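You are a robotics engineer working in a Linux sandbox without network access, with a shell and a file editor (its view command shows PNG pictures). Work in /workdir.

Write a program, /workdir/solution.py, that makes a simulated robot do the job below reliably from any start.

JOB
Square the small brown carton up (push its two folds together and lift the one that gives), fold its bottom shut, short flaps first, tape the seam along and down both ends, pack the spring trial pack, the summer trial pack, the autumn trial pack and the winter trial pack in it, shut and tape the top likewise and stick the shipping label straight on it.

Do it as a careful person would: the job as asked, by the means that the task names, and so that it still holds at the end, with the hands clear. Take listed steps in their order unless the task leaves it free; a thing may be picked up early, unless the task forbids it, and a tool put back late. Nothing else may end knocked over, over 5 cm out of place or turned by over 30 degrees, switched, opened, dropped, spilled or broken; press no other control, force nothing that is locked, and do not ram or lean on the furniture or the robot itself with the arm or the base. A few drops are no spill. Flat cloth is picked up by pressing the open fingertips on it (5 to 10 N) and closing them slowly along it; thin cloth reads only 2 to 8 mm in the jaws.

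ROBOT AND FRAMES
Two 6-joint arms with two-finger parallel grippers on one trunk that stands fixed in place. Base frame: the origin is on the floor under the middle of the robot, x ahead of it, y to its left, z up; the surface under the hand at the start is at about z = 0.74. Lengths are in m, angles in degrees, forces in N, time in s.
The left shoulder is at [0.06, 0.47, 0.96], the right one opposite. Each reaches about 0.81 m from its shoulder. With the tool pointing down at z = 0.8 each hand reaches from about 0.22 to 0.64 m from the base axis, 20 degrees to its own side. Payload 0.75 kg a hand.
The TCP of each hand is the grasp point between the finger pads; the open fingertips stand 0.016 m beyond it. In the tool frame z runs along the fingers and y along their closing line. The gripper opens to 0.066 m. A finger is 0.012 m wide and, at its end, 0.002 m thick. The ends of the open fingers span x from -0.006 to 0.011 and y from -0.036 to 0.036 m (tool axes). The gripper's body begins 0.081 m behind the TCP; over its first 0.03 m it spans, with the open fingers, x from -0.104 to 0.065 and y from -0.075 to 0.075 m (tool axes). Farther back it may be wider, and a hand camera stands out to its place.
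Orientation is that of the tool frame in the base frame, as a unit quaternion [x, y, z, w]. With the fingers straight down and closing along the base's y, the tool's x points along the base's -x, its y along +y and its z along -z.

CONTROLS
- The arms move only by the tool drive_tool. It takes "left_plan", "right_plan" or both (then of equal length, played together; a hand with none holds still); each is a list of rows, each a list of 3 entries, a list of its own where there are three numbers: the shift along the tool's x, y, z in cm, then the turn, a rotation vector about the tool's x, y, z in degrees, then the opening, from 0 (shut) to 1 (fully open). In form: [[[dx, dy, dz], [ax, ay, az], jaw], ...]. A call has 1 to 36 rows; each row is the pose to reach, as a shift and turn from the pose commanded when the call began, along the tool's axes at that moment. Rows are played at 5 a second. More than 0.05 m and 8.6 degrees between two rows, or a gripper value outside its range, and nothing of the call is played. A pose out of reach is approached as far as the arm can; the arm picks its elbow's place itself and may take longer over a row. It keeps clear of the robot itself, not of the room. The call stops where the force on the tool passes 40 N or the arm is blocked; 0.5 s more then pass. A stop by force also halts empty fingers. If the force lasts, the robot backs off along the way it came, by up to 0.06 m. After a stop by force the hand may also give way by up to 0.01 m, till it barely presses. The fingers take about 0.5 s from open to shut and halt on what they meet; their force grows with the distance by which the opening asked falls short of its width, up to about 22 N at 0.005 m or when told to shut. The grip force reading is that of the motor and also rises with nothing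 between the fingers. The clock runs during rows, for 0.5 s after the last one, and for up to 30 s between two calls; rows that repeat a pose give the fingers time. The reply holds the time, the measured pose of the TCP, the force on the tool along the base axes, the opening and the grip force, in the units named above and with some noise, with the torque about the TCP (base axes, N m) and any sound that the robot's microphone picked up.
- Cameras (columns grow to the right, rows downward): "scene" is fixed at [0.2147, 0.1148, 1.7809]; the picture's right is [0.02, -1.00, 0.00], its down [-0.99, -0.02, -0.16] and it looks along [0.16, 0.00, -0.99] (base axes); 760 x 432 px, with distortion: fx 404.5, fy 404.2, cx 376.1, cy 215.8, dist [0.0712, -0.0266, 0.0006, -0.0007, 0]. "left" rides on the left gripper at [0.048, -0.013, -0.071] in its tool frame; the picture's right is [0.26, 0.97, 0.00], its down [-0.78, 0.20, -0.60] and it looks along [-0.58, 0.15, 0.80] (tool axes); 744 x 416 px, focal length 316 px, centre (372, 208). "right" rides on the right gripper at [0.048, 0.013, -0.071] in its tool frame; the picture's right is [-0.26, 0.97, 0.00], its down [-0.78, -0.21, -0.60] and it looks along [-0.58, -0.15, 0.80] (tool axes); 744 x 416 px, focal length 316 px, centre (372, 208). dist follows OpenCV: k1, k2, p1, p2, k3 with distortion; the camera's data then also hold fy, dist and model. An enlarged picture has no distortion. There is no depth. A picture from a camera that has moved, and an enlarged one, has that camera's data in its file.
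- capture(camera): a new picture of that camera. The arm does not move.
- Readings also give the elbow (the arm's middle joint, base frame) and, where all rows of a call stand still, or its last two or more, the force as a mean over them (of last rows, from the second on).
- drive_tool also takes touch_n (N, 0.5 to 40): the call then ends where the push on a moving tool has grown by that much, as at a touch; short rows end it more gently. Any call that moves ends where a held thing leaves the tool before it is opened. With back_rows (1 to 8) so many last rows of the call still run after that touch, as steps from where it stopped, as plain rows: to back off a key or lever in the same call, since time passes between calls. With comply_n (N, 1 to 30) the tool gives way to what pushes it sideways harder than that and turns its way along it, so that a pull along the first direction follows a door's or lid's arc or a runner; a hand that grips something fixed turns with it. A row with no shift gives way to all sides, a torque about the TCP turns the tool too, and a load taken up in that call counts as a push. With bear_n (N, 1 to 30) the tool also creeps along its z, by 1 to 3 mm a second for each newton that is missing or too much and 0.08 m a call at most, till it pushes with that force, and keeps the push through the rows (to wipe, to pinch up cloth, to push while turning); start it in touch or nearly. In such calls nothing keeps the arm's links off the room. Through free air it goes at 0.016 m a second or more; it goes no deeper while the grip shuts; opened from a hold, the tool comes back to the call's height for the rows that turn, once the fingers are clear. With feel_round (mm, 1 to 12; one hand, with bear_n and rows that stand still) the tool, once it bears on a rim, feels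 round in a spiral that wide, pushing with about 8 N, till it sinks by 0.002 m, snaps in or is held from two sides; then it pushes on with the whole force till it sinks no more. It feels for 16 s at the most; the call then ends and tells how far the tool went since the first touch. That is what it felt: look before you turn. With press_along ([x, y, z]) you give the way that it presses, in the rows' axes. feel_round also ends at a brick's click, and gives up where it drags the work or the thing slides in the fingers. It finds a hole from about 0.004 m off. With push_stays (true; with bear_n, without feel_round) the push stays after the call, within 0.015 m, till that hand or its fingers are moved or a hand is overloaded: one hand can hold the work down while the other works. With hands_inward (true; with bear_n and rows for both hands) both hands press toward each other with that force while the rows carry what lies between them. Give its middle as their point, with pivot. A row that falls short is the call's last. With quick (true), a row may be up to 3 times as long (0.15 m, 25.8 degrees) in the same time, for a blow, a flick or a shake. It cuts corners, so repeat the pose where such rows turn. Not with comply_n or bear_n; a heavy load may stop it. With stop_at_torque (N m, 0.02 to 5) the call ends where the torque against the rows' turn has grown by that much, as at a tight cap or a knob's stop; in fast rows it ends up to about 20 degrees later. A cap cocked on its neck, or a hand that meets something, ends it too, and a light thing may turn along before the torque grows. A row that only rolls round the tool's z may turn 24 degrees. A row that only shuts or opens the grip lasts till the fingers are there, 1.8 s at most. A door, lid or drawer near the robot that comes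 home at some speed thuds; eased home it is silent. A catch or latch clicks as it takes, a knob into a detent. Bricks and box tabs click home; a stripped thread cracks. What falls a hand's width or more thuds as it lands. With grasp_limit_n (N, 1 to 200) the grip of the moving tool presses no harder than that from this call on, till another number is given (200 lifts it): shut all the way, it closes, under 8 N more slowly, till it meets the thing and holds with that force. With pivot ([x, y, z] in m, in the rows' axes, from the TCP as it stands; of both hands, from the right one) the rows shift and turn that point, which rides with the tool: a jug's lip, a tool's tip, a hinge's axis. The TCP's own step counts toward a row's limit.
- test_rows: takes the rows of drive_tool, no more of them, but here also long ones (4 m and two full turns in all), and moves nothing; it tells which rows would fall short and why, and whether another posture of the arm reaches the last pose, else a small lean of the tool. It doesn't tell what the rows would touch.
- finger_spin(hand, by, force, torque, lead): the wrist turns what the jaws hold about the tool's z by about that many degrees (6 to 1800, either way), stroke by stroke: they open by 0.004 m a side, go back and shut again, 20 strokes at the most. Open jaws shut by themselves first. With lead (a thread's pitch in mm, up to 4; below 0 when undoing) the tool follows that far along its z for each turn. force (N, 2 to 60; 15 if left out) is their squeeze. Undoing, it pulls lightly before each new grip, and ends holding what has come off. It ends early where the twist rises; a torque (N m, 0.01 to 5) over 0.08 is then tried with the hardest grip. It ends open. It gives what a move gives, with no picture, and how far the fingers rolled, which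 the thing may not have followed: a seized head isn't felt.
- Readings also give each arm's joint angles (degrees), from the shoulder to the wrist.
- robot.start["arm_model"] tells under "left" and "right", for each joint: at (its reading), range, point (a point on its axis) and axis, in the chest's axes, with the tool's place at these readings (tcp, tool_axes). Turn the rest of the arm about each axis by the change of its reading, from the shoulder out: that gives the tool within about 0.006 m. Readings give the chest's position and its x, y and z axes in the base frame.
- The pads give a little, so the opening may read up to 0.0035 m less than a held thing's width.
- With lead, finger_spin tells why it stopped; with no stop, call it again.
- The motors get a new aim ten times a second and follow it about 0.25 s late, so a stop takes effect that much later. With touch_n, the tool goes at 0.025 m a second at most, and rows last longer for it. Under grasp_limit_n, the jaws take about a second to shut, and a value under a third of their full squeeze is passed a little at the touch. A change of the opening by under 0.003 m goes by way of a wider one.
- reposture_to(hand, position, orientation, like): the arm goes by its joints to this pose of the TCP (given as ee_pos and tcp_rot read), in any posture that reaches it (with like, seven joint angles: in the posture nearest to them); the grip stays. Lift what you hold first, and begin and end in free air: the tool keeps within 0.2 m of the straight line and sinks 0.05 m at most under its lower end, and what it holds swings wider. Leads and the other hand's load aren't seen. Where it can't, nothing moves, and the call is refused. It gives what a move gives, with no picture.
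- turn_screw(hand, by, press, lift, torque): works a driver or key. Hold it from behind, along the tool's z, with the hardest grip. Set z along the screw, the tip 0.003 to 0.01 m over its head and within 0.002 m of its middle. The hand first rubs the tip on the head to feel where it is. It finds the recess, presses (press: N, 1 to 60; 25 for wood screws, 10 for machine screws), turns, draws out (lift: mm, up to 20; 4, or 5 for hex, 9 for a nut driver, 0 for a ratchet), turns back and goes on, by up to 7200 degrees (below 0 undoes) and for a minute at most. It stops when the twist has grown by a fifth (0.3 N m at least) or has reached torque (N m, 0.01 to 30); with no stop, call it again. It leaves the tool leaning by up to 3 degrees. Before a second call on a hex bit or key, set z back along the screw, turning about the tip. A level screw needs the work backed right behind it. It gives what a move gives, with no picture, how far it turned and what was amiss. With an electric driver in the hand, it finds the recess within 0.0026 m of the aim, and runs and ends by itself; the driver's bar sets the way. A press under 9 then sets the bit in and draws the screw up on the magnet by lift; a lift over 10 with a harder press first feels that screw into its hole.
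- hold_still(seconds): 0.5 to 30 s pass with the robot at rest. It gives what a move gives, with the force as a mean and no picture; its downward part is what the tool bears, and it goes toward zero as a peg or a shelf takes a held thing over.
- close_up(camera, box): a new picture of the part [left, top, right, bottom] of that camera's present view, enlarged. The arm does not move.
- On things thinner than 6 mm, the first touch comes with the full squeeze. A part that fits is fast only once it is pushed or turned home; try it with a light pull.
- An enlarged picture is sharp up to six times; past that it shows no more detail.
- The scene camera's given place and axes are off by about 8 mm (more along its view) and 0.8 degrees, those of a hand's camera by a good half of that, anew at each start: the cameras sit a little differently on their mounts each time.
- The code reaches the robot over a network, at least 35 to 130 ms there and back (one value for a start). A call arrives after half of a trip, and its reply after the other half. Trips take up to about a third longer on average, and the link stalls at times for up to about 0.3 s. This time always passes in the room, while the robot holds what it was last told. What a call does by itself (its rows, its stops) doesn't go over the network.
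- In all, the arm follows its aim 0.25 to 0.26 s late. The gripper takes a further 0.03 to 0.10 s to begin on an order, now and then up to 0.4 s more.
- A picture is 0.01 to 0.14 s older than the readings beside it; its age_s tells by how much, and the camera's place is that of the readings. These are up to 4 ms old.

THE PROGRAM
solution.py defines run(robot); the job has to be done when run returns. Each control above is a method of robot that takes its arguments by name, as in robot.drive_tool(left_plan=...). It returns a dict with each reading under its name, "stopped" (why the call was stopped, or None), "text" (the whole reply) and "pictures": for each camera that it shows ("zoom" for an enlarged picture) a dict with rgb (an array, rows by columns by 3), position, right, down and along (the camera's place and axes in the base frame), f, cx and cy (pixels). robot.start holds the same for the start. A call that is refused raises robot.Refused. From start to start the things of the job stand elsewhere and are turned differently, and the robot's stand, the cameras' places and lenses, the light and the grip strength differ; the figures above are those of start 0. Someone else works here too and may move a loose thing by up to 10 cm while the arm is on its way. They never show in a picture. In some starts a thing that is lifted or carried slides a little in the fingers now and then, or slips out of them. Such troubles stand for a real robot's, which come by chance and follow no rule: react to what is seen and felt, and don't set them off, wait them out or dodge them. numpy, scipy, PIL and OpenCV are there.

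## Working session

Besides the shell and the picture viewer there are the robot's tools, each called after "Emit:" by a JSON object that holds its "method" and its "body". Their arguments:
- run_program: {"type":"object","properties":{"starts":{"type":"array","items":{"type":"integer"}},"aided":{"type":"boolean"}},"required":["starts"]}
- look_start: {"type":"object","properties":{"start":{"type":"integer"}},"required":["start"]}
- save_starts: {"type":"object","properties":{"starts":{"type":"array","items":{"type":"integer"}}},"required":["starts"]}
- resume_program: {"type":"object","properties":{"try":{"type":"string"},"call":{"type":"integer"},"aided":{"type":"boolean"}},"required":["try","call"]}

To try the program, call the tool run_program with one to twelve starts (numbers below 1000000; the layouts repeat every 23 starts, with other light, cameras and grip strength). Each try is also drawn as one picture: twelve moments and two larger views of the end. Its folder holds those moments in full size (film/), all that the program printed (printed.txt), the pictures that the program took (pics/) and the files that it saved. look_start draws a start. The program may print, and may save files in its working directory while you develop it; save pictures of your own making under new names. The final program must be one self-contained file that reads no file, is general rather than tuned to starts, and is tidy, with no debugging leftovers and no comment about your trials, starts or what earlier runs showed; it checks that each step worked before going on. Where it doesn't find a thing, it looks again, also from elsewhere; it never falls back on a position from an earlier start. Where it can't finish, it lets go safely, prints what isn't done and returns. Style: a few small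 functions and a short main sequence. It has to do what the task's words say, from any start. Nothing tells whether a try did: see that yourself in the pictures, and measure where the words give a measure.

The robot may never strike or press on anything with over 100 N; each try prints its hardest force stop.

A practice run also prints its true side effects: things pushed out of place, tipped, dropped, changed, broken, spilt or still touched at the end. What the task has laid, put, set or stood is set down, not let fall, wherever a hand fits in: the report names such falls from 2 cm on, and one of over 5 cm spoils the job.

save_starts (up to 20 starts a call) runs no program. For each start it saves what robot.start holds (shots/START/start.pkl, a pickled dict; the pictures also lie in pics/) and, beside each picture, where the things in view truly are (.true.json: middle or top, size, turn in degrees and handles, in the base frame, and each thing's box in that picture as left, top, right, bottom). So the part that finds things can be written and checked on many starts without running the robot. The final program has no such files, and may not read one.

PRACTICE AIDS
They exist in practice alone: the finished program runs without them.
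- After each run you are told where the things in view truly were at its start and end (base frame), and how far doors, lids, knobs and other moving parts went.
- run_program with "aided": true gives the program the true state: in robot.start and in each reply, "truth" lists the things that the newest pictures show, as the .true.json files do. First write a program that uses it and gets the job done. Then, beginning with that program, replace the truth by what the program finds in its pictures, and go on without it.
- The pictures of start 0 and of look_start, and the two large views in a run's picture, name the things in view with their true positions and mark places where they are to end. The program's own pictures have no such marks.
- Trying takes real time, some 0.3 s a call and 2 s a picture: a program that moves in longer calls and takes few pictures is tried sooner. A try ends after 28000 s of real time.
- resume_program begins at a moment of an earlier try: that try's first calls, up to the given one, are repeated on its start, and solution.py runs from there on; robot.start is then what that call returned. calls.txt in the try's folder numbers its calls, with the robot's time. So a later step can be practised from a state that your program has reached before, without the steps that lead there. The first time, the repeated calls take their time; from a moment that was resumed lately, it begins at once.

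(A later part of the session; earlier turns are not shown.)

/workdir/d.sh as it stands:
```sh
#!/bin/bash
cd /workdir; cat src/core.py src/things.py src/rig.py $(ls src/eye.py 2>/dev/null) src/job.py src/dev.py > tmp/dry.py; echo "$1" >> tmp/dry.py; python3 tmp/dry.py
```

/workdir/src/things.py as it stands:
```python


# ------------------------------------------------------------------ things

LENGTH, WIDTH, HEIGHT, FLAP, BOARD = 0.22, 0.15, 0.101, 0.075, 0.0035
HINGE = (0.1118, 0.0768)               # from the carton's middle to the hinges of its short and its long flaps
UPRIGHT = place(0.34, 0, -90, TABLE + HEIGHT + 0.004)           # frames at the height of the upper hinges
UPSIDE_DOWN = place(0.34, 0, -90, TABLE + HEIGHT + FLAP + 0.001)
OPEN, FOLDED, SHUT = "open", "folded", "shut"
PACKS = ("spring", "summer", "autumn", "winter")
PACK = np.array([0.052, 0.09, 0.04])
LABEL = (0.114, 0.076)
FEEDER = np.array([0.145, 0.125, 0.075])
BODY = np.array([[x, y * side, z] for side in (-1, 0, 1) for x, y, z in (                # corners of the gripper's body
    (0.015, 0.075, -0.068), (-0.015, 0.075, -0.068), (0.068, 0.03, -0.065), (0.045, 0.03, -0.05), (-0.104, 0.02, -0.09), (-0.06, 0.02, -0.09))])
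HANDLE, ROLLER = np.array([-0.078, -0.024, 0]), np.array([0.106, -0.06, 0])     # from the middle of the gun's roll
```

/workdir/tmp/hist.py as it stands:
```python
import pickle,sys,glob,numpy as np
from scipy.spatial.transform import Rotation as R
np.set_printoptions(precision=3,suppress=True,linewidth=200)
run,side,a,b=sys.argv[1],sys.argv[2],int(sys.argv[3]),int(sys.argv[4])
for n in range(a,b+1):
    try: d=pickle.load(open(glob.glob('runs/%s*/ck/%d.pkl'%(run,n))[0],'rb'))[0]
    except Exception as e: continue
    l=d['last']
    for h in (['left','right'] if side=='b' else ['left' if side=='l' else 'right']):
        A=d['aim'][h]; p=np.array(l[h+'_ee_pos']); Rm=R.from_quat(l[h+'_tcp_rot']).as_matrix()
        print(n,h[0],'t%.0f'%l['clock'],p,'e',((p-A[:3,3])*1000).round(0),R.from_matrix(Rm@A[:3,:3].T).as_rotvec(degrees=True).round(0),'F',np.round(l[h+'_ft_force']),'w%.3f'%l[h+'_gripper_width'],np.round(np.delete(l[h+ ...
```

Emit:
{"method": "run_program", "body": {"starts": [11,14,10,20,8,1], "aided": true}}

```text
start 11: the program ran to its end; ended at 209 s after 149 calls; force stops 1, the hardest at 40 N; side effects: none; picture: runs/083_start11/film.png
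truly, at the start (base frame, m): small brown carton middle [0.387, -0.12, 0.742], turned -88.0 degrees; spring trial pack middle [0.31, 0.357, 0.76], turned -109.0 degrees; small brown carton inside top [0.343, -0.122, 0.818], turned -88.0 degrees; summer trial pack middle [0.29, 0.193, 0.76], turned 73.0 degrees; autumn trial pack middle [0.442, 0.344, 0.76], turned 149.0 degrees; winter trial pack middle [0.438, 0.142, 0.76], turned 128.0 degrees; shipping label middle [0.575, 0.172, 0.815], turned -97.0 degrees; small brown carton left wall middle [0.386, -0.085, 0.748], turned to 2.0 degrees (shut 90.0, open 0.0); small brown carton left bottom flap middle [0.301, -0.088, 0.748], turned to 0.0 degrees (shut 90.0, open 0.0); small brown carton front bottom flap middle [0.298, -0.123, 0.742], turned to 0.0 degrees (shut 90.0, open 0.0); small brown carton left top flap middle [0.471, -0.083, 0.748], turned to 0.0 degrees (shut 90.0, open 0.0); small brown carton front top flap middle [0.476, -0.118, 0.742], turned to 0.0 degrees (shut 90.0, open 0.0); small brown carton back wall middle [0.392, -0.27, 0.751], turned to 178.0 degrees (shut 90.0, open 0.0); small brown carton back bottom flap middle [0.303, -0.273, 0.751], turned to 0.0 degrees (shut 90.0, open 0.0); small brown carton back top flap middle [0.48, -0.267, 0.751], turned to 0.0 degrees (shut 90.0, open 0.0); label feeder middle [0.601, 0.168, 0.777], turned -97.0 degrees
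truly, at the end (base frame, m): small brown carton middle [0.41, -0.04, 0.742], turned -93.0 degrees; spring trial pack middle [0.31, 0.357, 0.76], turned -109.0 degrees; small brown carton inside top [0.365, -0.038, 0.818], turned -93.0 degrees; summer trial pack middle [0.351, 0.238, 0.76], turned 96.0 degrees; autumn trial pack middle [0.442, 0.344, 0.76], turned 149.0 degrees; winter trial pack middle [0.553, 0.396, 0.76], turned 31.0 degrees; shipping label middle [0.575, 0.172, 0.815], turned -97.0 degrees; red tape gun middle [0.418, -0.505, 0.769], turned 16.0 degrees; small brown carton right bottom flap middle [0.32, -0.151, 0.818], turned to 0.0 degrees (shut 90.0, open 0.0); small brown carton right wall middle [0.404, -0.155, 0.819], turned to 87.5 degrees (shut 90.0, open 0.0); small brown carton right top flap middle [0.489, -0.159, 0.818], turned to -0.0 degrees (shut 90.0, open 0.0); small brown carton back bottom flap middle [0.321, -0.042, 0.895], turned to 0.0 degrees (shut 90.0, open 0.0); small brown carton left bottom flap middle [0.33, 0.072, 0.819], turned to 0.0 degrees (shut 90.0, open 0.0); small brown carton back wall middle [0.409, -0.046, 0.895], turned to 92.5 degrees (shut 90.0, open 0.0); small brown carton left wall middle [0.415, 0.069, 0.819], turned to 87.5 degrees (shut 90.0, open 0.0)
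truly, parts that move: small brown carton left wall turns from 90 (shut) to 0 (open) degrees: 2 at the start, 2 to 135 on the way, 87.5 at the end; small brown carton left bottom flap turns from 90 (shut) to 0 (open) degrees: 0 at the start, 0 to 0 on the way, 0 at the end; small brown carton front bottom flap turns from 90 (shut) to 0 (open) degrees: 0 at the start, 0 to 0.2 on the way, 0.2 at the end; small brown carton left top flap turns from 90 (shut) to 0 (open) degrees: 0 at the start, -2.1 to 0.1 on the way, -1.4 at the end; small brown carton front top flap turns from 90 (shut) to 0 (open) degrees: 0 at the start, 0 to 0.1 on the way, 0.1 at the end; small brown carton back wall turns from 90 (shut) to 0 (open) degrees: 178 at the start, 45 to 178 on the way, 92.5 at the end; small brown carton back bottom flap turns from 90 (shut) to 0 (open) degrees: 0 at the start, 0 to 0 on the way, 0 at the end; small brown carton back top flap turns from 90 (shut) to 0 (open) degrees: 0 at the start, 0 to 0 on the way, 0 at the end
square up: a finger has slipped over its fold
square up: stopped in row 5 (right hand): the force on the tool passed its limit at 40 N (the readings are from after the stop); the commanded pose is now the measured one

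start 14: the program ran to its end; ended at 159 s after 105 calls; force stops 0; side effects: none; picture: runs/083_start14/film.png
truly, at the start (base frame, m): small brown carton middle [0.462, -0.097, 0.742], turned -69.0 degrees; spring trial pack middle [0.413, 0.293, 0.76], turned -151.0 degrees; small brown carton inside top [0.42, -0.113, 0.818], turned -69.0 degrees; summer trial pack middle [0.403, 0.133, 0.76], turned -70.0 degrees; autumn trial pack middle [0.547, 0.334, 0.76], turned -167.0 degrees; winter trial pack middle [0.548, 0.189, 0.76], turned -131.0 degrees; shipping label middle [0.674, 0.184, 0.815], turned -108.0 degrees; small brown carton left bottom flap middle [0.37, -0.095, 0.748], turned to 0.0 degrees (shut 90.0, open 0.0); small brown carton left wall middle [0.449, -0.064, 0.748], turned to 2.0 degrees (shut 90.0, open 0.0); small brown carton front bottom flap middle [0.379, -0.129, 0.742], turned to 0.0 degrees (shut 90.0, open 0.0); small brown carton left top flap middle [0.528, -0.033, 0.748], turned to 0.0 degrees (shut 90.0, open 0.0); small brown carton front top flap middle [0.545, -0.065, 0.742], turned to 0.0 degrees (shut 90.0, open 0.0); small brown carton back bottom flap middle [0.433, -0.269, 0.751], turned to 0.0 degrees (shut 90.0, open 0.0); small brown carton back wall middle [0.516, -0.237, 0.751], turned to 178.0 degrees (shut 90.0, open 0.0); small brown carton back top flap middle [0.598, -0.205, 0.751], turned to 0.0 degrees (shut 90.0, open 0.0); label feeder middle [0.699, 0.175, 0.777], turned -108.0 degrees
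truly, at the end (base frame, m): small brown carton middle [0.434, -0.009, 0.742], turned -94.0 degrees; spring trial pack middle [0.413, 0.293, 0.76], turned -151.0 degrees; small brown carton inside top [0.389, -0.006, 0.818], turned -94.0 degrees; summer trial pack middle [0.426, 0.42, 0.76], turned -90.0 degrees; autumn trial pack middle [0.547, 0.334, 0.76], turned -167.0 degrees; winter trial pack middle [0.552, 0.441, 0.76], turned -89.0 degrees; shipping label middle [0.674, 0.184, 0.815], turned -108.0 degrees; red tape gun middle [0.512, -0.476, 0.769], turned -7.0 degrees; small brown carton right bottom flap middle [0.336, -0.188, 0.744], turned to 0.0 degrees (shut 90.0, open 0.0); small brown carton back bottom flap middle [0.335, -0.152, 0.751], turned to 0.0 degrees (shut 90.0, open 0.0); small brown carton right wall middle [0.421, -0.194, 0.744], turned to 2.0 degrees (shut 90.0, open 0.0); small brown carton back wall middle [0.424, -0.158, 0.751], turned to 178.0 degrees (shut 90.0, open 0.0)
truly, parts that move: small brown carton left bottom flap turns from 90 (shut) to 0 (open) degrees: 0 at the start, 0 to 0 on the way, 0 at the end; small brown carton left wall turns from 90 (shut) to 0 (open) degrees: 2 at the start, 2 to 2 on the way, 2 at the end; small brown carton front bottom flap turns from 90 (shut) to 0 (open) degrees: 0 at the start, 0 to 0.1 on the way, 0.1 at the end; small brown carton left top flap turns from 90 (shut) to 0 (open) degrees: 0 at the start, 0 to 0 on the way, 0 at the end; small brown carton front top flap turns from 90 (shut) to 0 (open) degrees: 0 at the start, 0 to 0.1 on the way, 0.1 at the end; small brown carton back bottom flap turns from 90 (shut) to 0 (open) degrees: 0 at the start, 0 to 0 on the way, 0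 at the end; small brown carton back wall turns from 90 (shut) to 0 (open) degrees: 178 at the start, 178 to 178 on the way, 178 at the end; small brown carton back top flap turns from 90 (shut) to 0 (open) degrees: 0 at the start, 0 to 0 on the way, 0 at the end
square up: a finger has slipped over its fold
square up: a finger has slipped over its fold

start 10: the program ran to its end; ended at 123 s after 86 calls; force stops 0; side effects: none; picture: runs/083_start10/film.png
truly, at the start (base frame, m): spring trial pack middle [0.246, 0.255, 0.76], turned -58.0 degrees; small brown carton inside top [0.272, -0.116, 0.818], turned -56.0 degrees; summer trial pack middle [0.389, 0.41, 0.76], turned -66.0 degrees; autumn trial pack middle [0.405, 0.235, 0.76], turned -62.0 degrees; winter trial pack middle [0.312, 0.11, 0.76], turned -147.0 degrees; shipping label middle [0.526, 0.193, 0.815], turned -108.0 degrees; small brown carton left wall middle [0.289, -0.062, 0.748], turned to 2.0 degrees (shut 90.0, open 0.0); small brown carton left top flap middle [0.36, -0.015, 0.748], turned to 0.0 degrees (shut 90.0, open 0.0); small brown carton front top flap middle [0.383, -0.042, 0.742], turned to 0.0 degrees (shut 90.0, open 0.0); small brown carton left bottom flap middle [0.218, -0.109, 0.748], turned to 0.0 degrees (shut 90.0, open 0.0); small brown carton front bottom flap middle [0.235, -0.14, 0.742], turned to 0.0 degrees (shut 90.0, open 0.0); small brown carton back wall middle [0.392, -0.216, 0.751], turned to 178.0 degrees (shut 90.0, open 0.0); small brown carton back top flap middle [0.466, -0.167, 0.751], turned to 0.0 degrees (shut 90.0, open 0.0); label feeder middle [0.551, 0.185, 0.777], turned -108.0 degrees; small brown carton back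 bottom flap middle [0.318, -0.265, 0.751], turned to 0.0 degrees (shut 90.0, open 0.0); small brown carton right wall middle [0.411, -0.245, 0.744], turned to 2.0 degrees (shut 90.0, open 0.0)
truly, at the end (base frame, m): small brown carton middle [0.389, -0.016, 0.742], turned -96.0 degrees; spring trial pack middle [0.246, 0.255, 0.76], turned -58.0 degrees; small brown carton inside top [0.345, -0.012, 0.818], turned -96.0 degrees; autumn trial pack middle [0.405, 0.235, 0.76], turned -62.0 degrees; winter trial pack middle [0.531, 0.421, 0.76], turned -91.0 degrees; shipping label middle [0.526, 0.193, 0.815], turned -108.0 degrees; red tape gun middle [0.429, -0.422, 0.769], turned 23.0 degrees; small brown carton right bottom flap middle [0.285, -0.191, 0.744], turned to 0.0 degrees (shut 90.0, open 0.0); small brown carton right wall middle [0.37, -0.201, 0.744], turned to 2.0 degrees (shut 90.0, open 0.0); small brown carton back bottom flap middle [0.285, -0.156, 0.751], turned to 0.0 degrees (shut 90.0, open 0.0); small brown carton back wall middle [0.373, -0.165, 0.751], turned to 178.0 degrees (shut 90.0, open 0.0); small brown carton right top flap middle [0.454, -0.209, 0.744], turned to -0.0 degrees (shut 90.0, open 0.0); small brown carton back top flap middle [0.462, -0.175, 0.751], turned to 0.0 degrees (shut 90.0, open 0.0)
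truly, parts that move: small brown carton left wall turns from 90 (shut) to 0 (open) degrees: 2 at the start, 2 to 2 on the way, 2 at the end; small brown carton left top flap turns from 90 (shut) to 0 (open) degrees: 0 at the start, 0 to 0 on the way, 0 at the end; small brown carton front top flap turns from 90 (shut) to 0 (open) degrees: 0 at the start, 0 to 0.1 on the way, 0.1 at the end; small brown carton left bottom flap turns from 90 (shut) to 0 (open) degrees: 0 at the start, 0 to 0 on the way, 0 at the end; small brown carton front bottom flap turns from 90 (shut) to 0 (open) degrees: 0 at the start, 0 to 0.1 on the way, 0.1 at the end; small brown carton back wall turns from 90 (shut) to 0 (open) degrees: 178 at the start, 178 to 178 on the way, 178 at the end; small brown carton back top flap turns from 90 (shut) to 0 (open) degrees: 0 at the start, 0 to 0 on the way, 0 at the end; small brown carton back bottom flap turns from 90 (shut) to 0 (open) degrees: 0 at the start, 0 to 0 on the way, 0 at the end
square up: a finger has slipped over its fold
square up: a finger has slipped over its fold

start 20: the program ran to its end; ended at 107 s after 73 calls; force stops 0; side effects: none; picture: runs/083_start20/film.png
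truly, at the start (base frame, m): small brown carton middle [0.4, -0.045, 0.742], turned -90.0 degrees; spring trial pack middle [0.305, 0.27, 0.76], turned -88.0 degrees; small brown carton inside top [0.355, -0.045, 0.818], turned -90.0 degrees; summer trial pack middle [0.377, 0.191, 0.76], turned -106.0 degrees; autumn trial pack middle [0.43, 0.27, 0.76], turned -91.0 degrees; winter trial pack middle [0.441, 0.348, 0.76], turned 96.0 degrees; shipping label middle [0.555, 0.23, 0.815], turned -90.0 degrees; small brown carton left bottom flap middle [0.315, -0.01, 0.748], turned to 0.0 degrees (shut 90.0, open 0.0); small brown carton left wall middle [0.4, -0.01, 0.748], turned to 2.0 degrees (shut 90.0, open 0.0); small brown carton front bottom flap middle [0.311, -0.045, 0.742], turned to 0.0 degrees (shut 90.0, open 0.0); small brown carton left top flap middle [0.485, -0.01, 0.748], turned to 0.0 degrees (shut 90.0, open 0.0); small brown carton front top flap middle [0.489, -0.045, 0.742], turned to 0.0 degrees (shut 90.0, open 0.0); small brown carton back bottom flap middle [0.311, -0.195, 0.751], turned to 0.0 degrees (shut 90.0, open 0.0); small brown carton back wall middle [0.4, -0.195, 0.751], turned to 178.0 degrees (shut 90.0, open 0.0); small brown carton back top flap middle [0.489, -0.195, 0.751], turned to 0.0 degrees (shut 90.0, open 0.0); label feeder middle [0.581, 0.23, 0.777], turned -90.0 degrees
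truly, at the end (base frame, m): small brown carton middle [0.393, -0.012, 0.742], turned -95.0 degrees; spring trial pack middle [0.305, 0.27, 0.76], turned -88.0 degrees; small brown carton inside top [0.349, -0.007, 0.818], turned -95.0 degrees; summer trial pack middle [0.311, 0.42, 0.76], turned -89.0 degrees; autumn trial pack middle [0.43, 0.27, 0.76], turned -91.0 degrees; winter trial pack middle [0.441, 0.348, 0.76], turned 96.0 degrees; shipping label middle [0.555, 0.23, 0.815], turned -90.0 degrees; red tape gun middle [0.414, -0.476, 0.769], turned 10.0 degrees; small brown carton right wall middle [0.376, -0.196, 0.744], turned to 2.0 degrees (shut 90.0, open 0.0); small brown carton back bottom flap middle [0.291, -0.153, 0.751], turned to 0.0 degrees (shut 90.0, open 0.0); small brown carton back wall middle [0.379, -0.161, 0.751], turned to 178.0 degrees (shut 90.0, open 0.0); small brown carton right top flap middle [0.461, -0.204, 0.744], turned to -0.0 degrees (shut 90.0, open 0.0); small brown carton back top flap middle [0.468, -0.169, 0.751], turned to 0.0 degrees (shut 90.0, open 0.0)
truly, parts that move: small brown carton left bottom flap turns from 90 (shut) to 0 (open) degrees: 0 at the start, 0 to 0 on the way, 0 at the end; small brown carton left wall turns from 90 (shut) to 0 (open) degrees: 2 at the start, 2 to 2 on the way, 2 at the end; small brown carton front bottom flap turns from 90 (shut) to 0 (open) degrees: 0 at the start, 0 to 0.1 on the way, 0.1 at the end; small brown carton left top flap turns from 90 (shut) to 0 (open) degrees: 0 at the start, 0 to 0 on the way, 0 at the end; small brown carton front top flap turns from 90 (shut) to 0 (open) degrees: 0 at the start, 0 to 0.1 on the way, 0.1 at the end; small brown carton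 back bottom flap turns from 90 (shut) to 0 (open) degrees: 0 at the start, 0 to 0 on the way, 0 at the end; small brown carton back wall turns from 90 (shut) to 0 (open) degrees: 178 at the start, 178 to 178 on the way, 178 at the end; small brown carton back top flap turns from 90 (shut) to 0 (open) degrees: 0 at the start, 0 to 0 on the way, 0 at the end
square up: a finger has slipped over its fold
square up: a finger has slipped over its fold

start 8: the program ran to its end; ended at 151 s after 104 calls; force stops 2, the hardest at 40 N; side effects: none; picture: runs/083_start8/film.png
truly, at the start (base frame, m): spring trial pack middle [0.454, 0.326, 0.76], turned 140.0 degrees; small brown carton inside top [0.362, -0.111, 0.818], turned -81.0 degrees; summer trial pack middle [0.339, 0.374, 0.76], turned -25.0 degrees; autumn trial pack middle [0.433, 0.16, 0.76], turned 52.0 degrees; winter trial pack middle [0.583, 0.166, 0.76], turned 120.0 degrees; shipping label middle [0.575, 0.329, 0.815], turned -117.0 degrees; small brown carton left bottom flap middle [0.316, -0.083, 0.748], turned to 0.0 degrees (shut 90.0, open 0.0); label feeder middle [0.599, 0.317, 0.777], turned -117.0 degrees; small brown carton front bottom flap middle [0.318, -0.118, 0.742], turned to 0.0 degrees (shut 90.0, open 0.0); small brown carton left wall middle [0.4, -0.069, 0.748], turned to 2.0 degrees (shut 90.0, open 0.0); small brown carton left top flap middle [0.484, -0.055, 0.748], turned to 0.0 degrees (shut 90.0, open 0.0); small brown carton back bottom flap middle [0.342, -0.266, 0.751], turned to 0.0 degrees (shut 90.0, open 0.0); small brown carton front top flap middle [0.493, -0.089, 0.742], turned to 0.0 degrees (shut 90.0, open 0.0); small brown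 carton back wall middle [0.43, -0.252, 0.751], turned to 178.0 degrees (shut 90.0, open 0.0); small brown carton back top flap middle [0.518, -0.237, 0.751], turned to 0.0 degrees (shut 90.0, open 0.0)
truly, at the end (base frame, m): small brown carton middle [0.386, -0.082, 0.742], turned -86.0 degrees; spring trial pack middle [0.454, 0.326, 0.76], turned 140.0 degrees; small brown carton inside top [0.342, -0.085, 0.818], turned -86.0 degrees; summer trial pack middle [0.339, 0.374, 0.76], turned -25.0 degrees; autumn trial pack middle [0.35, 0.234, 0.76], turned 89.0 degrees; winter trial pack middle [0.477, 0.432, 0.76], turned 87.0 degrees; shipping label middle [0.575, 0.329, 0.815], turned -117.0 degrees; small brown carton back bottom flap middle [0.307, -0.224, 0.807], turned to 0.0 degrees (shut 90.0, open 0.0); small brown carton right bottom flap middle [0.314, -0.267, 0.773], turned to 0.0 degrees (shut 90.0, open 0.0); small brown carton back wall middle [0.396, -0.218, 0.807], turned to 155.8 degrees (shut 90.0, open 0.0); small brown carton right wall middle [0.398, -0.261, 0.773], turned to 24.2 degrees (shut 90.0, open 0.0); small brown carton back top flap middle [0.484, -0.212, 0.807], turned to 0.0 degrees (shut 90.0, open 0.0); small brown carton right top flap middle [0.483, -0.255, 0.773], turned to -0.0 degrees (shut 90.0, open 0.0); label feeder middle [0.599, 0.317, 0.777], turned -117.0 degrees; red tape gun middle [0.602, -0.421, 0.769], turned -4.0 degrees
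truly, parts that move: small brown carton left bottom flap turns from 90 (shut) to 0 (open) degrees: 0 at the start, 0 to 1.1 on the way, 1.1 at the end; small brown carton front bottom flap turns from 90 (shut) to 0 (open) degrees: 0 at the start, 0 to 0.1 on the way, 0.1 at the end; small brown carton left wall turns from 90 (shut) to 0 (open) degrees: 2 at the start, 2 to 82.3 on the way, 24.2 at the end; small brown carton left top flap turns from 90 (shut) to 0 (open) degrees: 0 at the start, 0 to 0 on the way, 0 at the end; small brown carton back bottom flap turns from 90 (shut) to 0 (open) degrees: 0 at the start, 0 to 0 on the way, 0 at the end; small brown carton front top flap turns from 90 (shut) to 0 (open) degrees: 0 at the start, 0 to 0.1 on the way, 0.1 at the end; small brown carton back wall turns from 90 (shut) to 0 (open) degrees: 178 at the start, 97.7 to 178 on the way, 155.8 at the end; small brown carton back top flap turns from 90 (shut) to 0 (open) degrees: 0 at the start, 0 to 0 on the way, 0 at the end
square up: stopped in row 6 (left hand): the force on the tool passed its limit at 40 N (the readings are from after the stop); the commanded pose is now the measured one
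square up: stopped in row 5 (left hand): the force on the tool passed its limit at 40 N (the readings are from after the stop); the commanded pose is now the measured one

start 1: the program ran to its end; ended at 147 s after 97 calls; force stops 0; side effects: none; picture: runs/083_start1/film.png
truly, at the start (base frame, m): small brown carton middle [0.471, -0.083, 0.742], turned -66.0 degrees; spring trial pack middle [0.389, 0.313, 0.76], turned -138.0 degrees; small brown carton inside top [0.43, -0.101, 0.818], turned -66.0 degrees; summer trial pack middle [0.411, 0.158, 0.76], turned 133.0 degrees; autumn trial pack middle [0.486, 0.291, 0.76], turned -173.0 degrees; winter trial pack middle [0.525, 0.174, 0.76], turned -89.0 degrees; shipping label middle [0.652, 0.165, 0.815], turned -118.0 degrees; small brown carton left bottom flap middle [0.379, -0.085, 0.748], turned to 0.0 degrees (shut 90.0, open 0.0); small brown carton front bottom flap middle [0.389, -0.119, 0.742], turned to 0.0 degrees (shut 90.0, open 0.0); small brown carton left wall middle [0.456, -0.051, 0.748], turned to 2.0 degrees (shut 90.0, open 0.0); small brown carton left top flap middle [0.534, -0.017, 0.748], turned to 0.0 degrees (shut 90.0, open 0.0); small brown carton back bottom flap middle [0.449, -0.256, 0.751], turned to 0.0 degrees (shut 90.0, open 0.0); small brown carton front top flap middle [0.552, -0.047, 0.742], turned to 0.0 degrees (shut 90.0, open 0.0); small brown carton back wall middle [0.531, -0.22, 0.751], turned to 178.0 degrees (shut 90.0, open 0.0); label feeder middle [0.675, 0.153, 0.777], turned -118.0 degrees; small brown carton back top flap middle [0.612, -0.184, 0.751], turned to 0.0 degrees (shut 90.0, open 0.0)
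truly, at the end (base frame, m): small brown carton middle [0.422, -0.022, 0.742], turned -96.0 degrees; spring trial pack middle [0.389, 0.313, 0.76], turned -138.0 degrees; small brown carton inside top [0.378, -0.018, 0.818], turned -96.0 degrees; summer trial pack middle [0.538, 0.418, 0.76], turned 91.0 degrees; autumn trial pack middle [0.486, 0.291, 0.76], turned -173.0 degrees; winter trial pack middle [0.416, 0.416, 0.76], turned -119.0 degrees; shipping label middle [0.652, 0.165, 0.815], turned -118.0 degrees; small brown carton right bottom flap middle [0.318, -0.197, 0.744], turned to 0.0 degrees (shut 90.0, open 0.0); small brown carton right wall middle [0.403, -0.207, 0.744], turned to 2.0 degrees (shut 90.0, open 0.0); small brown carton back bottom flap middle [0.318, -0.162, 0.751], turned to 0.0 degrees (shut 90.0, open 0.0); small brown carton back wall middle [0.407, -0.171, 0.751], turned to 178.0 degrees (shut 90.0, open 0.0); small brown carton back top flap middle [0.495, -0.181, 0.751], turned to 0.0 degrees (shut 90.0, open 0.0); red tape gun middle [0.598, -0.488, 0.769], turned 23.0 degrees
truly, parts that move: small brown carton left bottom flap turns from 90 (shut) to 0 (open) degrees: 0 at the start, 0 to 0 on the way, 0 at the end; small brown carton front bottom flap turns from 90 (shut) to 0 (open) degrees: 0 at the start, 0 to 0.1 on the way, 0.1 at the end; small brown carton left wall turns from 90 (shut) to 0 (open) degrees: 2 at the start, 2 to 2 on the way, 2 at the end; small brown carton left top flap turns from 90 (shut) to 0 (open) degrees: 0 at the start, 0 to 0 on the way, 0 at the end; small brown carton back bottom flap turns from 90 (shut) to 0 (open) degrees: 0 at the start, 0 to 0 on the way, 0 at the end; small brown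 carton front top flap turns from 90 (shut) to 0 (open) degrees: 0 at the start, 0 to 0.1 on the way, 0.1 at the end; small brown carton back wall turns from 90 (shut) to 0 (open) degrees: 178 at the start, 178 to 178 on the way, 178 at the end; small brown carton back top flap turns from 90 (shut) to 0 (open) degrees: 0 at the start, 0 to 0 on the way, 0 at the end
square up: a finger has slipped over its fold
square up: a finger has slipped over its fold
```

```bash
cd /workdir; for s in 11 14 10 20 8 1; do echo "## $s"; sed -n '/== 4/,$p' runs/083_start$s/log.txt | uniq | cut -c1-130 | head -40; done
```

```text
## 11
== 4 squaring the carton up
  tube [ 0.387 -0.12 ] -88 2
  tube [ 0.38  -0.073] -88 2
{'left': np.float64(0.0008449440718567569), 'right': np.float64(0.00019394669131422848)}
PRINT square up: a finger has slipped over its fold
  tube [ 0.381 -0.032] -90 2
  tube [ 0.387 -0.047] -91 2
{'left': np.float64(0.001048253396271126), 'right': np.float64(0.0005051999608214341)}
h 0.0017006045289238436 [ 0.0039  0.0039 -0.0006] [-0.0023  0.0088  0.0011]
    0 3 [ 0.389 -0.044] -91 [-5 19  7] [ -1 -18  -1]
span 0.3706432180856623 0.006284987026058564
    21 20 [ 0.389 -0.045] -91 [-6 21  6] [  0 -15   0]
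    20.1 21 [ 0.385 -0.048] -90 [-7 13 16] [  2 -13   2]
    20.2 21 [ 0.387 -0.044] -91 [-8 16 10] [  1 -12   2]
    32 30 [ 0.393 -0.047] -92 [-5 18 11] [  0 -13   1]
    44 42 [ 0.396 -0.051] -92 [-8 24 16] [  1 -11   7]
    56 53 [ 0.398 -0.053] -93 [-2 18 13] [ -6 -16  14]
    66 66 [ 0.399 -0.053] -93 [-1 16 12] [ -4 -12  17]
    76 79 [ 0.4   -0.054] -93 [-1 14 11] [-2 -8 17]
  tube [ 0.396 -0.057] -92 26
    60 59 [ 0.399 -0.056] -90 [-4  8  6] [ 0 -6  2]
    72 69 [ 0.401 -0.056] -89 [-6  9  6] [-2 -9  5]
    88 88 [ 0.399 -0.057] -90 [-4  9  7] [-2 -4  0]
    90 90 [ 0.405 -0.056] -89 [-4  9  5] [ -6 -14  19]
    91 92 [ 0.406 -0.056] -89 [ 3 -2 -3] [ 1 -3  9]
    104 110 [ 0.405 -0.055] -90 [ 4 -1 -2] [ 0 -2  6]
    120 133 [ 0.402 -0.062] -90 [ 3 -2 -3] [-2 -2  3]
  #145 drive_tool: stopped in row 5 (right hand): the force on the tool passed its limit at 40 N (the reading | 
PRINT square up: stopped in row 5 (right hand): the force on the tool passed its limit at 40 N (the readings are from after the st
GAVE UP squaring the carton up stopped in row 5 (right hand): the force on the tool passed its limit at 40 N (the readings are fro
## 14
== 4 squaring the carton up
  tube [ 0.462 -0.097] -69 2
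  tube [ 0.423 -0.062] -85 2
{'left': np.float64(0.0007110404924650648), 'right': np.float64(-0.0001949337370238391)}
PRINT square up: a finger has slipped over its fold
  tube [ 0.424 -0.013] -88 2
  tube [ 0.429 -0.047] -92 2
{'left': np.float64(0.0003777183263901085), 'right': np.float64(-0.0003890461171340842)}
PRINT square up: a finger has slipped over its fold
GAVE UP squaring the carton up a finger has slipped over its fold
## 10
== 4 squaring the carton up
  tube [ 0.309 -0.091] -56 2
  tube [ 0.363 -0.063] -84 2
{'left': np.float64(0.0008722221054979773), 'right': np.float64(0.0025118589019712534)}
PRINT square up: a finger has slipped over its fold
  tube [ 0.366 -0.021] -88 2
  tube [ 0.383 -0.049] -93 2
{'left': np.float64(0.0006315080496658299), 'right': np.float64(0.002310583190085591)}
PRINT square up: a finger has slipped over its fold
GAVE UP squaring the carton up a finger has slipped over its fold
## 20
== 4 squaring the carton up
  tube [ 0.4   -0.045] -90 2
{'left': np.float64(0.0002615607774877349), 'right': np.float64(0.0016836214870793453)}
PRINT square up: a finger has slipped over its fold
  tube [ 0.405 -0.003] -93 2
  tube [ 0.387 -0.05 ] -93 2
{'left': np.float64(0.000156962303593855), 'right': np.float64(0.0016953524254167407)}
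PRINT square up: a finger has slipped over its fold
GAVE UP squaring the carton up a finger has slipped over its fold
## 8
== 4 squaring the carton up
  tube [ 0.406 -0.104] -81 2
  tube [ 0.383 -0.067] -88 2
{'left': np.float64(0.0046196674823564265), 'right': np.float64(0.0008841763725125906)}
h 0.0015938375022451767 [0. 0. 0.] [0. 0. 0.]
    0 3 [ 0.386 -0.065] -88 [-4 20  7] [ -3 -17  -2]
span 0.37908654586487495 0.005813687180121874
    21 20 [ 0.387 -0.068] -88 [-6 23  8] [ -1 -16   0]
    20.1 21 [ 0.382 -0.074] -86 [-3 13  9] [  2 -15   0]
    20.2 21 [ 0.376 -0.07 ] -85 [-12  23  17] [  1 -17   2]
    32 31 [ 0.381 -0.074] -87 [-11  23  16] [ -2 -14   2]
    44 44 [ 0.387 -0.079] -86 [-8 24 18] [  2 -12   8]
    56 55 [ 0.389 -0.081] -87 [-4 20 17] [  0 -13  10]
    66 77 [ 0.383 -0.093] -87 [2 6 7] [-4 -3  1]
    76 82 [ 0.386 -0.094] -87 [1 5 6] [-4 -8  1]
  tube [ 0.386 -0.086] -86 30
  #87 drive_tool: stopped in row 6 (left hand): the force on the tool passed its limit at 40 N (the readings | 
PRINT square up: stopped in row 6 (left hand): the force on the tool passed its limit at 40 N (the readings are from after the sto
  tube [ 0.386 -0.084] -86 26
  #100 drive_tool: stopped in row 5 (left hand): the force on the tool passed its limit at 40 N (the readings | 
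PRINT square up: stopped in row 5 (left hand): the force on the tool passed its limit at 40 N (the readings are from after the sto
GAVE UP squaring the carton up stopped in row 5 (left hand): the force on the tool passed its limit at 40 N (the readings are from
## 1
== 4 squaring the carton up
  tube [ 0.471 -0.083] -66 2
  tube [ 0.418 -0.061] -88 2
{'left': np.float64(0.0012569367395109943), 'right': np.float64(0.0007946579041286927)}
PRINT square up: a finger has slipped over its fold
  tube [ 0.423 -0.019] -90 2
  tube [ 0.416 -0.047] -94 2
{'left': np.float64(0.0016575050178943007), 'right': np.float64(0.0008855102171546614)}
PRINT square up: a finger has slipped over its fold
GAVE UP squaring the carton up a finger has slipped over its fold
```

```bash
cd /workdir && grep -n "" runs/083_start20/calls.txt | sed -n 26,40p | cut -c1-100; python3 tmp/hist.py 083_start20 l 22 36 | cut -c1-150; python3 tmp/hist.py 083_start8 l 80 88 | cut -c1-150;  python3 tmp/hist.py 083_start11 r 134 146 | cut -c1-150
```

```text
26:26 35.5 s drive_tool
27:27 36.8 s drive_tool
28:28 38.0 s drive_tool
29:29 39.1 s drive_tool
30:30 39.9 s drive_tool
31:31 40.8 s drive_tool
32:32 43.1 s drive_tool
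33:33 43.9 s drive_tool
34:34 44.8 s drive_tool
35:35 45.6 s drive_tool
36:36 46.5 s drive_tool
37:37 47.3 s drive_tool
38:38 49.6 s drive_tool
39:39 51.0 s drive_tool
40:40 52.6 s drive_tool
22 l t29 [0.267 0.431 1.03 ] e [-1.  1. -6.] [ 0.  0. -0.] F [ 0.  1. -2.] w0.066 [ 13 -35 128  -2  78  13] 
23 l t29 [0.267 0.431 1.03 ] e [-1.  1. -6.] [ 0.  0. -0.] F [ 0.  1. -2.] w0.066 [ 13 -35 128  -2  78  13] 
24 l t34 [0.399 0.072 0.87 ] e [-1.  3. -0.] [ 1. -0. -0.] F [-3.  2.  1.] w0.000 [42 28 92 32 44 20] 
25 l t34 [0.399 0.072 0.87 ] e [-1.  3. -0.] [ 1. -0. -0.] F [-3.  2.  1.] w0.000 [42 28 92 32 44 20] 
26 l t36 [0.403 0.068 0.783] e [ 3. -0.  5.] [ 0. -0. -0.] F [1. 0. 2.] w0.066 [42 39 93 41 34  9] 
27 l t37 [0.398 0.072 0.771] e [ 3. -1.  4.] [ 0. -1. -0.] F [ 1. -0.  2.] w0.066 [42 39 95 44 32  6] 
28 l t38 [0.398 0.073 0.771] e [ 8. -5. 15.] [-1. -1.  1.] F [-1.  3. 17.] w0.065 [41 39 96 47 31  3] 
29 l t39 [0.398 0.073 0.771] e [ 6. -3.  9.] [-1. -1.  1.] F [-2.  0.  8.] w0.065 [41 39 96 46 31  4] 
30 l t40 [0.398 0.073 0.771] e [ 8. -4. 13.] [-1. -1.  1.] F [-1.  3. 15.] w0.065 [41 39 96 47 31  4] 
31 l t41 [0.398 0.073 0.771] e [ 6. -3. 10.] [-1. -1.  1.] F [-3.  3. 10.] w0.065 [41 39 96 46 31  4] 
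32 l t43 [0.401 0.059 0.771] e [1. 3. 2.] [0. 0. 0.] F [-2.  1.  2.] w0.066 [42 41 92 41 34 10] 
33 l t44 [0.401 0.06  0.771] e [ 1.  3. -1.] [0. 0. 0.] F [-3.  2.  2.] w0.066 [42 41 92 41 33 10] 
34 l t45 [0.401 0.06  0.771] e [ 1.  3. -4.] [ 1. -0.  0.] F [-0.  1. -0.] w0.066 [42 41 92 41 33 10] 
35 l t46 [0.401 0.06  0.771] e [ 1.  3. -6.] [ 1. -0.  0.] F [ 0. -1. -0.] w0.066 [42 41 92 41 34 11] 
36 l t46 [0.401 0.06  0.77 ] e [ 1.  4. -9.] [1. 0. 0.] F [ 0.  1. -1.] w0.066 [42 41 92 40 34 11] 
80 l t114 [0.27  0.43  1.035] e [ 2.  0. -1.] [-1. -1. -1.] F [ 2. -1.  1.] w0.066 [ 12 -36 127  -1  77  12] 
81 l t114 [0.27  0.43  1.035] e [ 2.  0. -1.] [-1. -1. -1.] F [ 2. -1.  1.] w0.066 [ 12 -36 127  -1  77  12] 
82 l t118 [0.376 0.057 0.857] e [0. 1. 5.] [ 0. -1. -1.] F [-3.  3.  1.] w0.066 [ 43  27 103  56  32   2] 
83 l t118 [0.376 0.057 0.857] e [0. 1. 5.] [ 0. -1. -1.] F [-3.  3.  1.] w0.066 [ 43  27 103  56  32   2] 
84 l t119 [0.378 0.056 0.763] e [2. 0. 3.] [-0. -1. -1.] F [-3.  3.  2.] w0.000 [ 43  40 103  79  27 -24] 
85 l t120 [0.378 0.056 0.759] e [ 7. -5.  9.] [-1. -1. -0.] F [ 1. -0.  3.] w0.000 [ 43  40 104  84  26 -29] 
86 l t121 [0.378 0.056 0.759] e [11. -9. 19.] [-2. -2.  0.] F [ 0.  1. 13.] w0.000 [ 43  40 104  87  26 -33] 
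87 l t123 [0.381 0.047 0.762] e [0. 0. 0.] [0. 0. 0.] F [ 1. -1.  1.] w0.000 [ 44  40 102  81  25 -25] stopped in row 6 (left hand): the force 
88 l t124 [0.382 0.046 0.764] e [ 1. -1.  2.] [-0.  0.  0.] F [ 2. -3.  3.] w0.016 [ 44  40 102  81  25 -24] 
134 r t188 [ 0.394 -0.149  0.899] e [ 6. -9.  9.] [ 0. -0. -0.] F [ -7. -14.  15.] w0.066 [ 34  16 106  36  45  13] 
135 r t189 [ 0.396 -0.148  0.898] e [ 9. -7. 13.] [ 1. -1. -0.] F [ -6. -14.  19.] w0.066 [ 34  17 106  36  44  12] 
136 r t189 [ 0.396 -0.148  0.898] e [ 9. -7. 13.] [ 1. -1. -0.] F [ -6. -14.  19.] w0.066 [ 34  17 106  36  44  12] 
137 r t192 [ 0.395 -0.142  0.898] e [ 9. -1. 12.] [ 2. -1. -1.] F [ 1. -3.  9.] w0.066 [ 34  17 106  37  43  13] 
138 r t192 [ 0.395 -0.142  0.898] e [ 9. -1. 12.] [ 2. -1. -1.] F [ 1. -3.  9.] w0.066 [ 34  17 106  37  43  13] 
139 r t194 [ 0.391 -0.106  0.89 ] e [4. 1. 8.] [ 1.  0. -1.] F [-0. -2.  6.] w0.066 [ 39  21 101  36  42  18] 
140 r t194 [ 0.391 -0.106  0.89 ] e [4. 1. 8.] [ 1.  0. -1.] F [-0. -2.  6.] w0.066 [ 39  21 101  36  42  18] 
141 r t195 [ 0.391 -0.102  0.886] e [ 7.  8. 16.] [ 2. -1. -1.] F [ 2.  3. 10.] w0.066 [ 39  21 102  37  40  16] 
142 r t197 [ 0.382 -0.077  0.859] e [-2.  3.  4.] [ 1.  1. -0.] F [-2. -2.  3.] w0.066 [42 26 98 36 39 19] 
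143 r t197 [ 0.382 -0.077  0.859] e [-2.  3.  4.] [ 1.  1. -0.] F [-2. -2.  3.] w0.066 [42 26 98 36 39 19] 
144 r t198 [ 0.383 -0.077  0.854] e [ 2.  8. 11.] [ 2. -0. -0.] F [ 1.  0. 12.] w0.066 [42 27 99 38 37 17] 
145 r t200 [ 0.394 -0.064  0.855] e [0. 0. 0.] [0. 0. 0.] F [-1. -2.  4.] w0.066 [42 28 97 39 36 19] stopped in row 5 (right hand): the force
146 r t201 [ 0.395 -0.066  0.856] e [ 1. -1.  1.] [-0.  0.  0.] F [-2. -2.  4.] w0.066 [42 28 97 39 36 19] 
```

```bash
cd /workdir && ./d.sh "
C=place(0.39,-0.06,-90); R=[]
for lean in range(30,56,2):
  for swing in range(-45,20,5):
    for roll in range(-180,180,10):
      T=finger([0,0,0],swing,lean,roll); b=apply(T,BODY); lim=np.degrees(np.arctan2(b[:,2],b[:,0])).min()
      q=posture('left',C@shift(-0.11,0,0)@T)
      if b[:,2].min()>0.02 and margin(q)>15 and q[4]>33: R.append((round(lim,1),lean,swing,roll,round(b[:,2].min(),3),q.round(0),round(b[b[:,2]<0.045][:,0].min(),3)))
for r in sorted(R,key=lambda r:-r[0])[:14]: print(r)
for a in ((30,0,-90),(30,-12,-90),(23,-20,-10),(38,-20,-10)):
    T=finger([0,0,0],a[1],a[0],a[2]); b=apply(T,BODY); print(a,np.degrees(np.arctan2(b[:,2],b[:,0])).min(),b[:,2].min(),posture('left',C@shift(-0.11,0,0)@T).round())
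"
```

```text
(np.float64(89.9), 40, -10, -140, np.float64(0.022), array([39., 45., 93., 64., 39., 28.]), np.float64(-0.128))
(np.float64(89.7), 40, -5, -130, np.float64(0.021), array([39., 44., 96., 68., 35., 18.]), np.float64(-0.125))
(np.float64(89.6), 40, -5, -140, np.float64(0.022), array([39., 44., 96., 68., 35., 28.]), np.float64(-0.134))
(np.float64(89.0), 40, -5, 130, np.float64(0.021), array([ 39.,  44.,  96.,  68.,  35., 118.]), np.float64(-0.136))
(np.float64(88.4), 38, -10, -60, np.float64(0.022), array([ 39.,  45.,  93.,  60.,  38., -48.]), np.float64(-0.103))
(np.float64(88.3), 38, -5, -60, np.float64(0.022), array([ 40.,  43.,  96.,  64.,  34., -47.]), np.float64(-0.106))
(np.float64(88.3), 38, -5, 120, np.float64(0.022), array([ 40.,  43.,  96.,  64.,  34., 133.]), np.float64(-0.126))
(np.float64(88.0), 40, -10, -130, np.float64(0.021), array([39., 45., 93., 64., 39., 18.]), np.float64(-0.117))
(np.float64(87.9), 38, -10, -140, np.float64(0.027), array([39., 45., 93., 60., 38., 32.]), np.float64(-0.127))
(np.float64(87.7), 38, -5, -130, np.float64(0.025), array([40., 43., 96., 64., 34., 23.]), np.float64(-0.124))
(np.float64(87.7), 38, -5, -50, np.float64(0.02), array([ 40.,  43.,  96.,  64.,  34., -57.]), np.float64(-0.105))
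(np.float64(87.7), 38, -5, 50, np.float64(0.02), array([  40.,   43.,   96.,   64.,   34., -157.]), np.float64(-0.107))
(np.float64(87.7), 40, -5, 140, np.float64(0.022), array([ 39.,  44.,  96.,  68.,  35., 108.]), np.float64(-0.143))
(np.float64(87.6), 38, -5, -140, np.float64(0.027), array([40., 43., 96., 64., 34., 33.]), np.float64(-0.133))
(30, 0, -90) 78.23970029610213 0.035246133917892865 [43. 42. 94. 46. 31.  6.]
(30, -12, -90) 76.94243207792023 0.035246133917892865 [42. 45. 88. 43. 39. -2.]
(23, -20, -10) 66.37806885570791 0.04140205086468883 [ 44.  46.  82.  30.  46. -76.]
(38, -20, -10) 80.23564386320572 0.019392659043691744 [  38.   48.   86.   53.   47. -100.]
```

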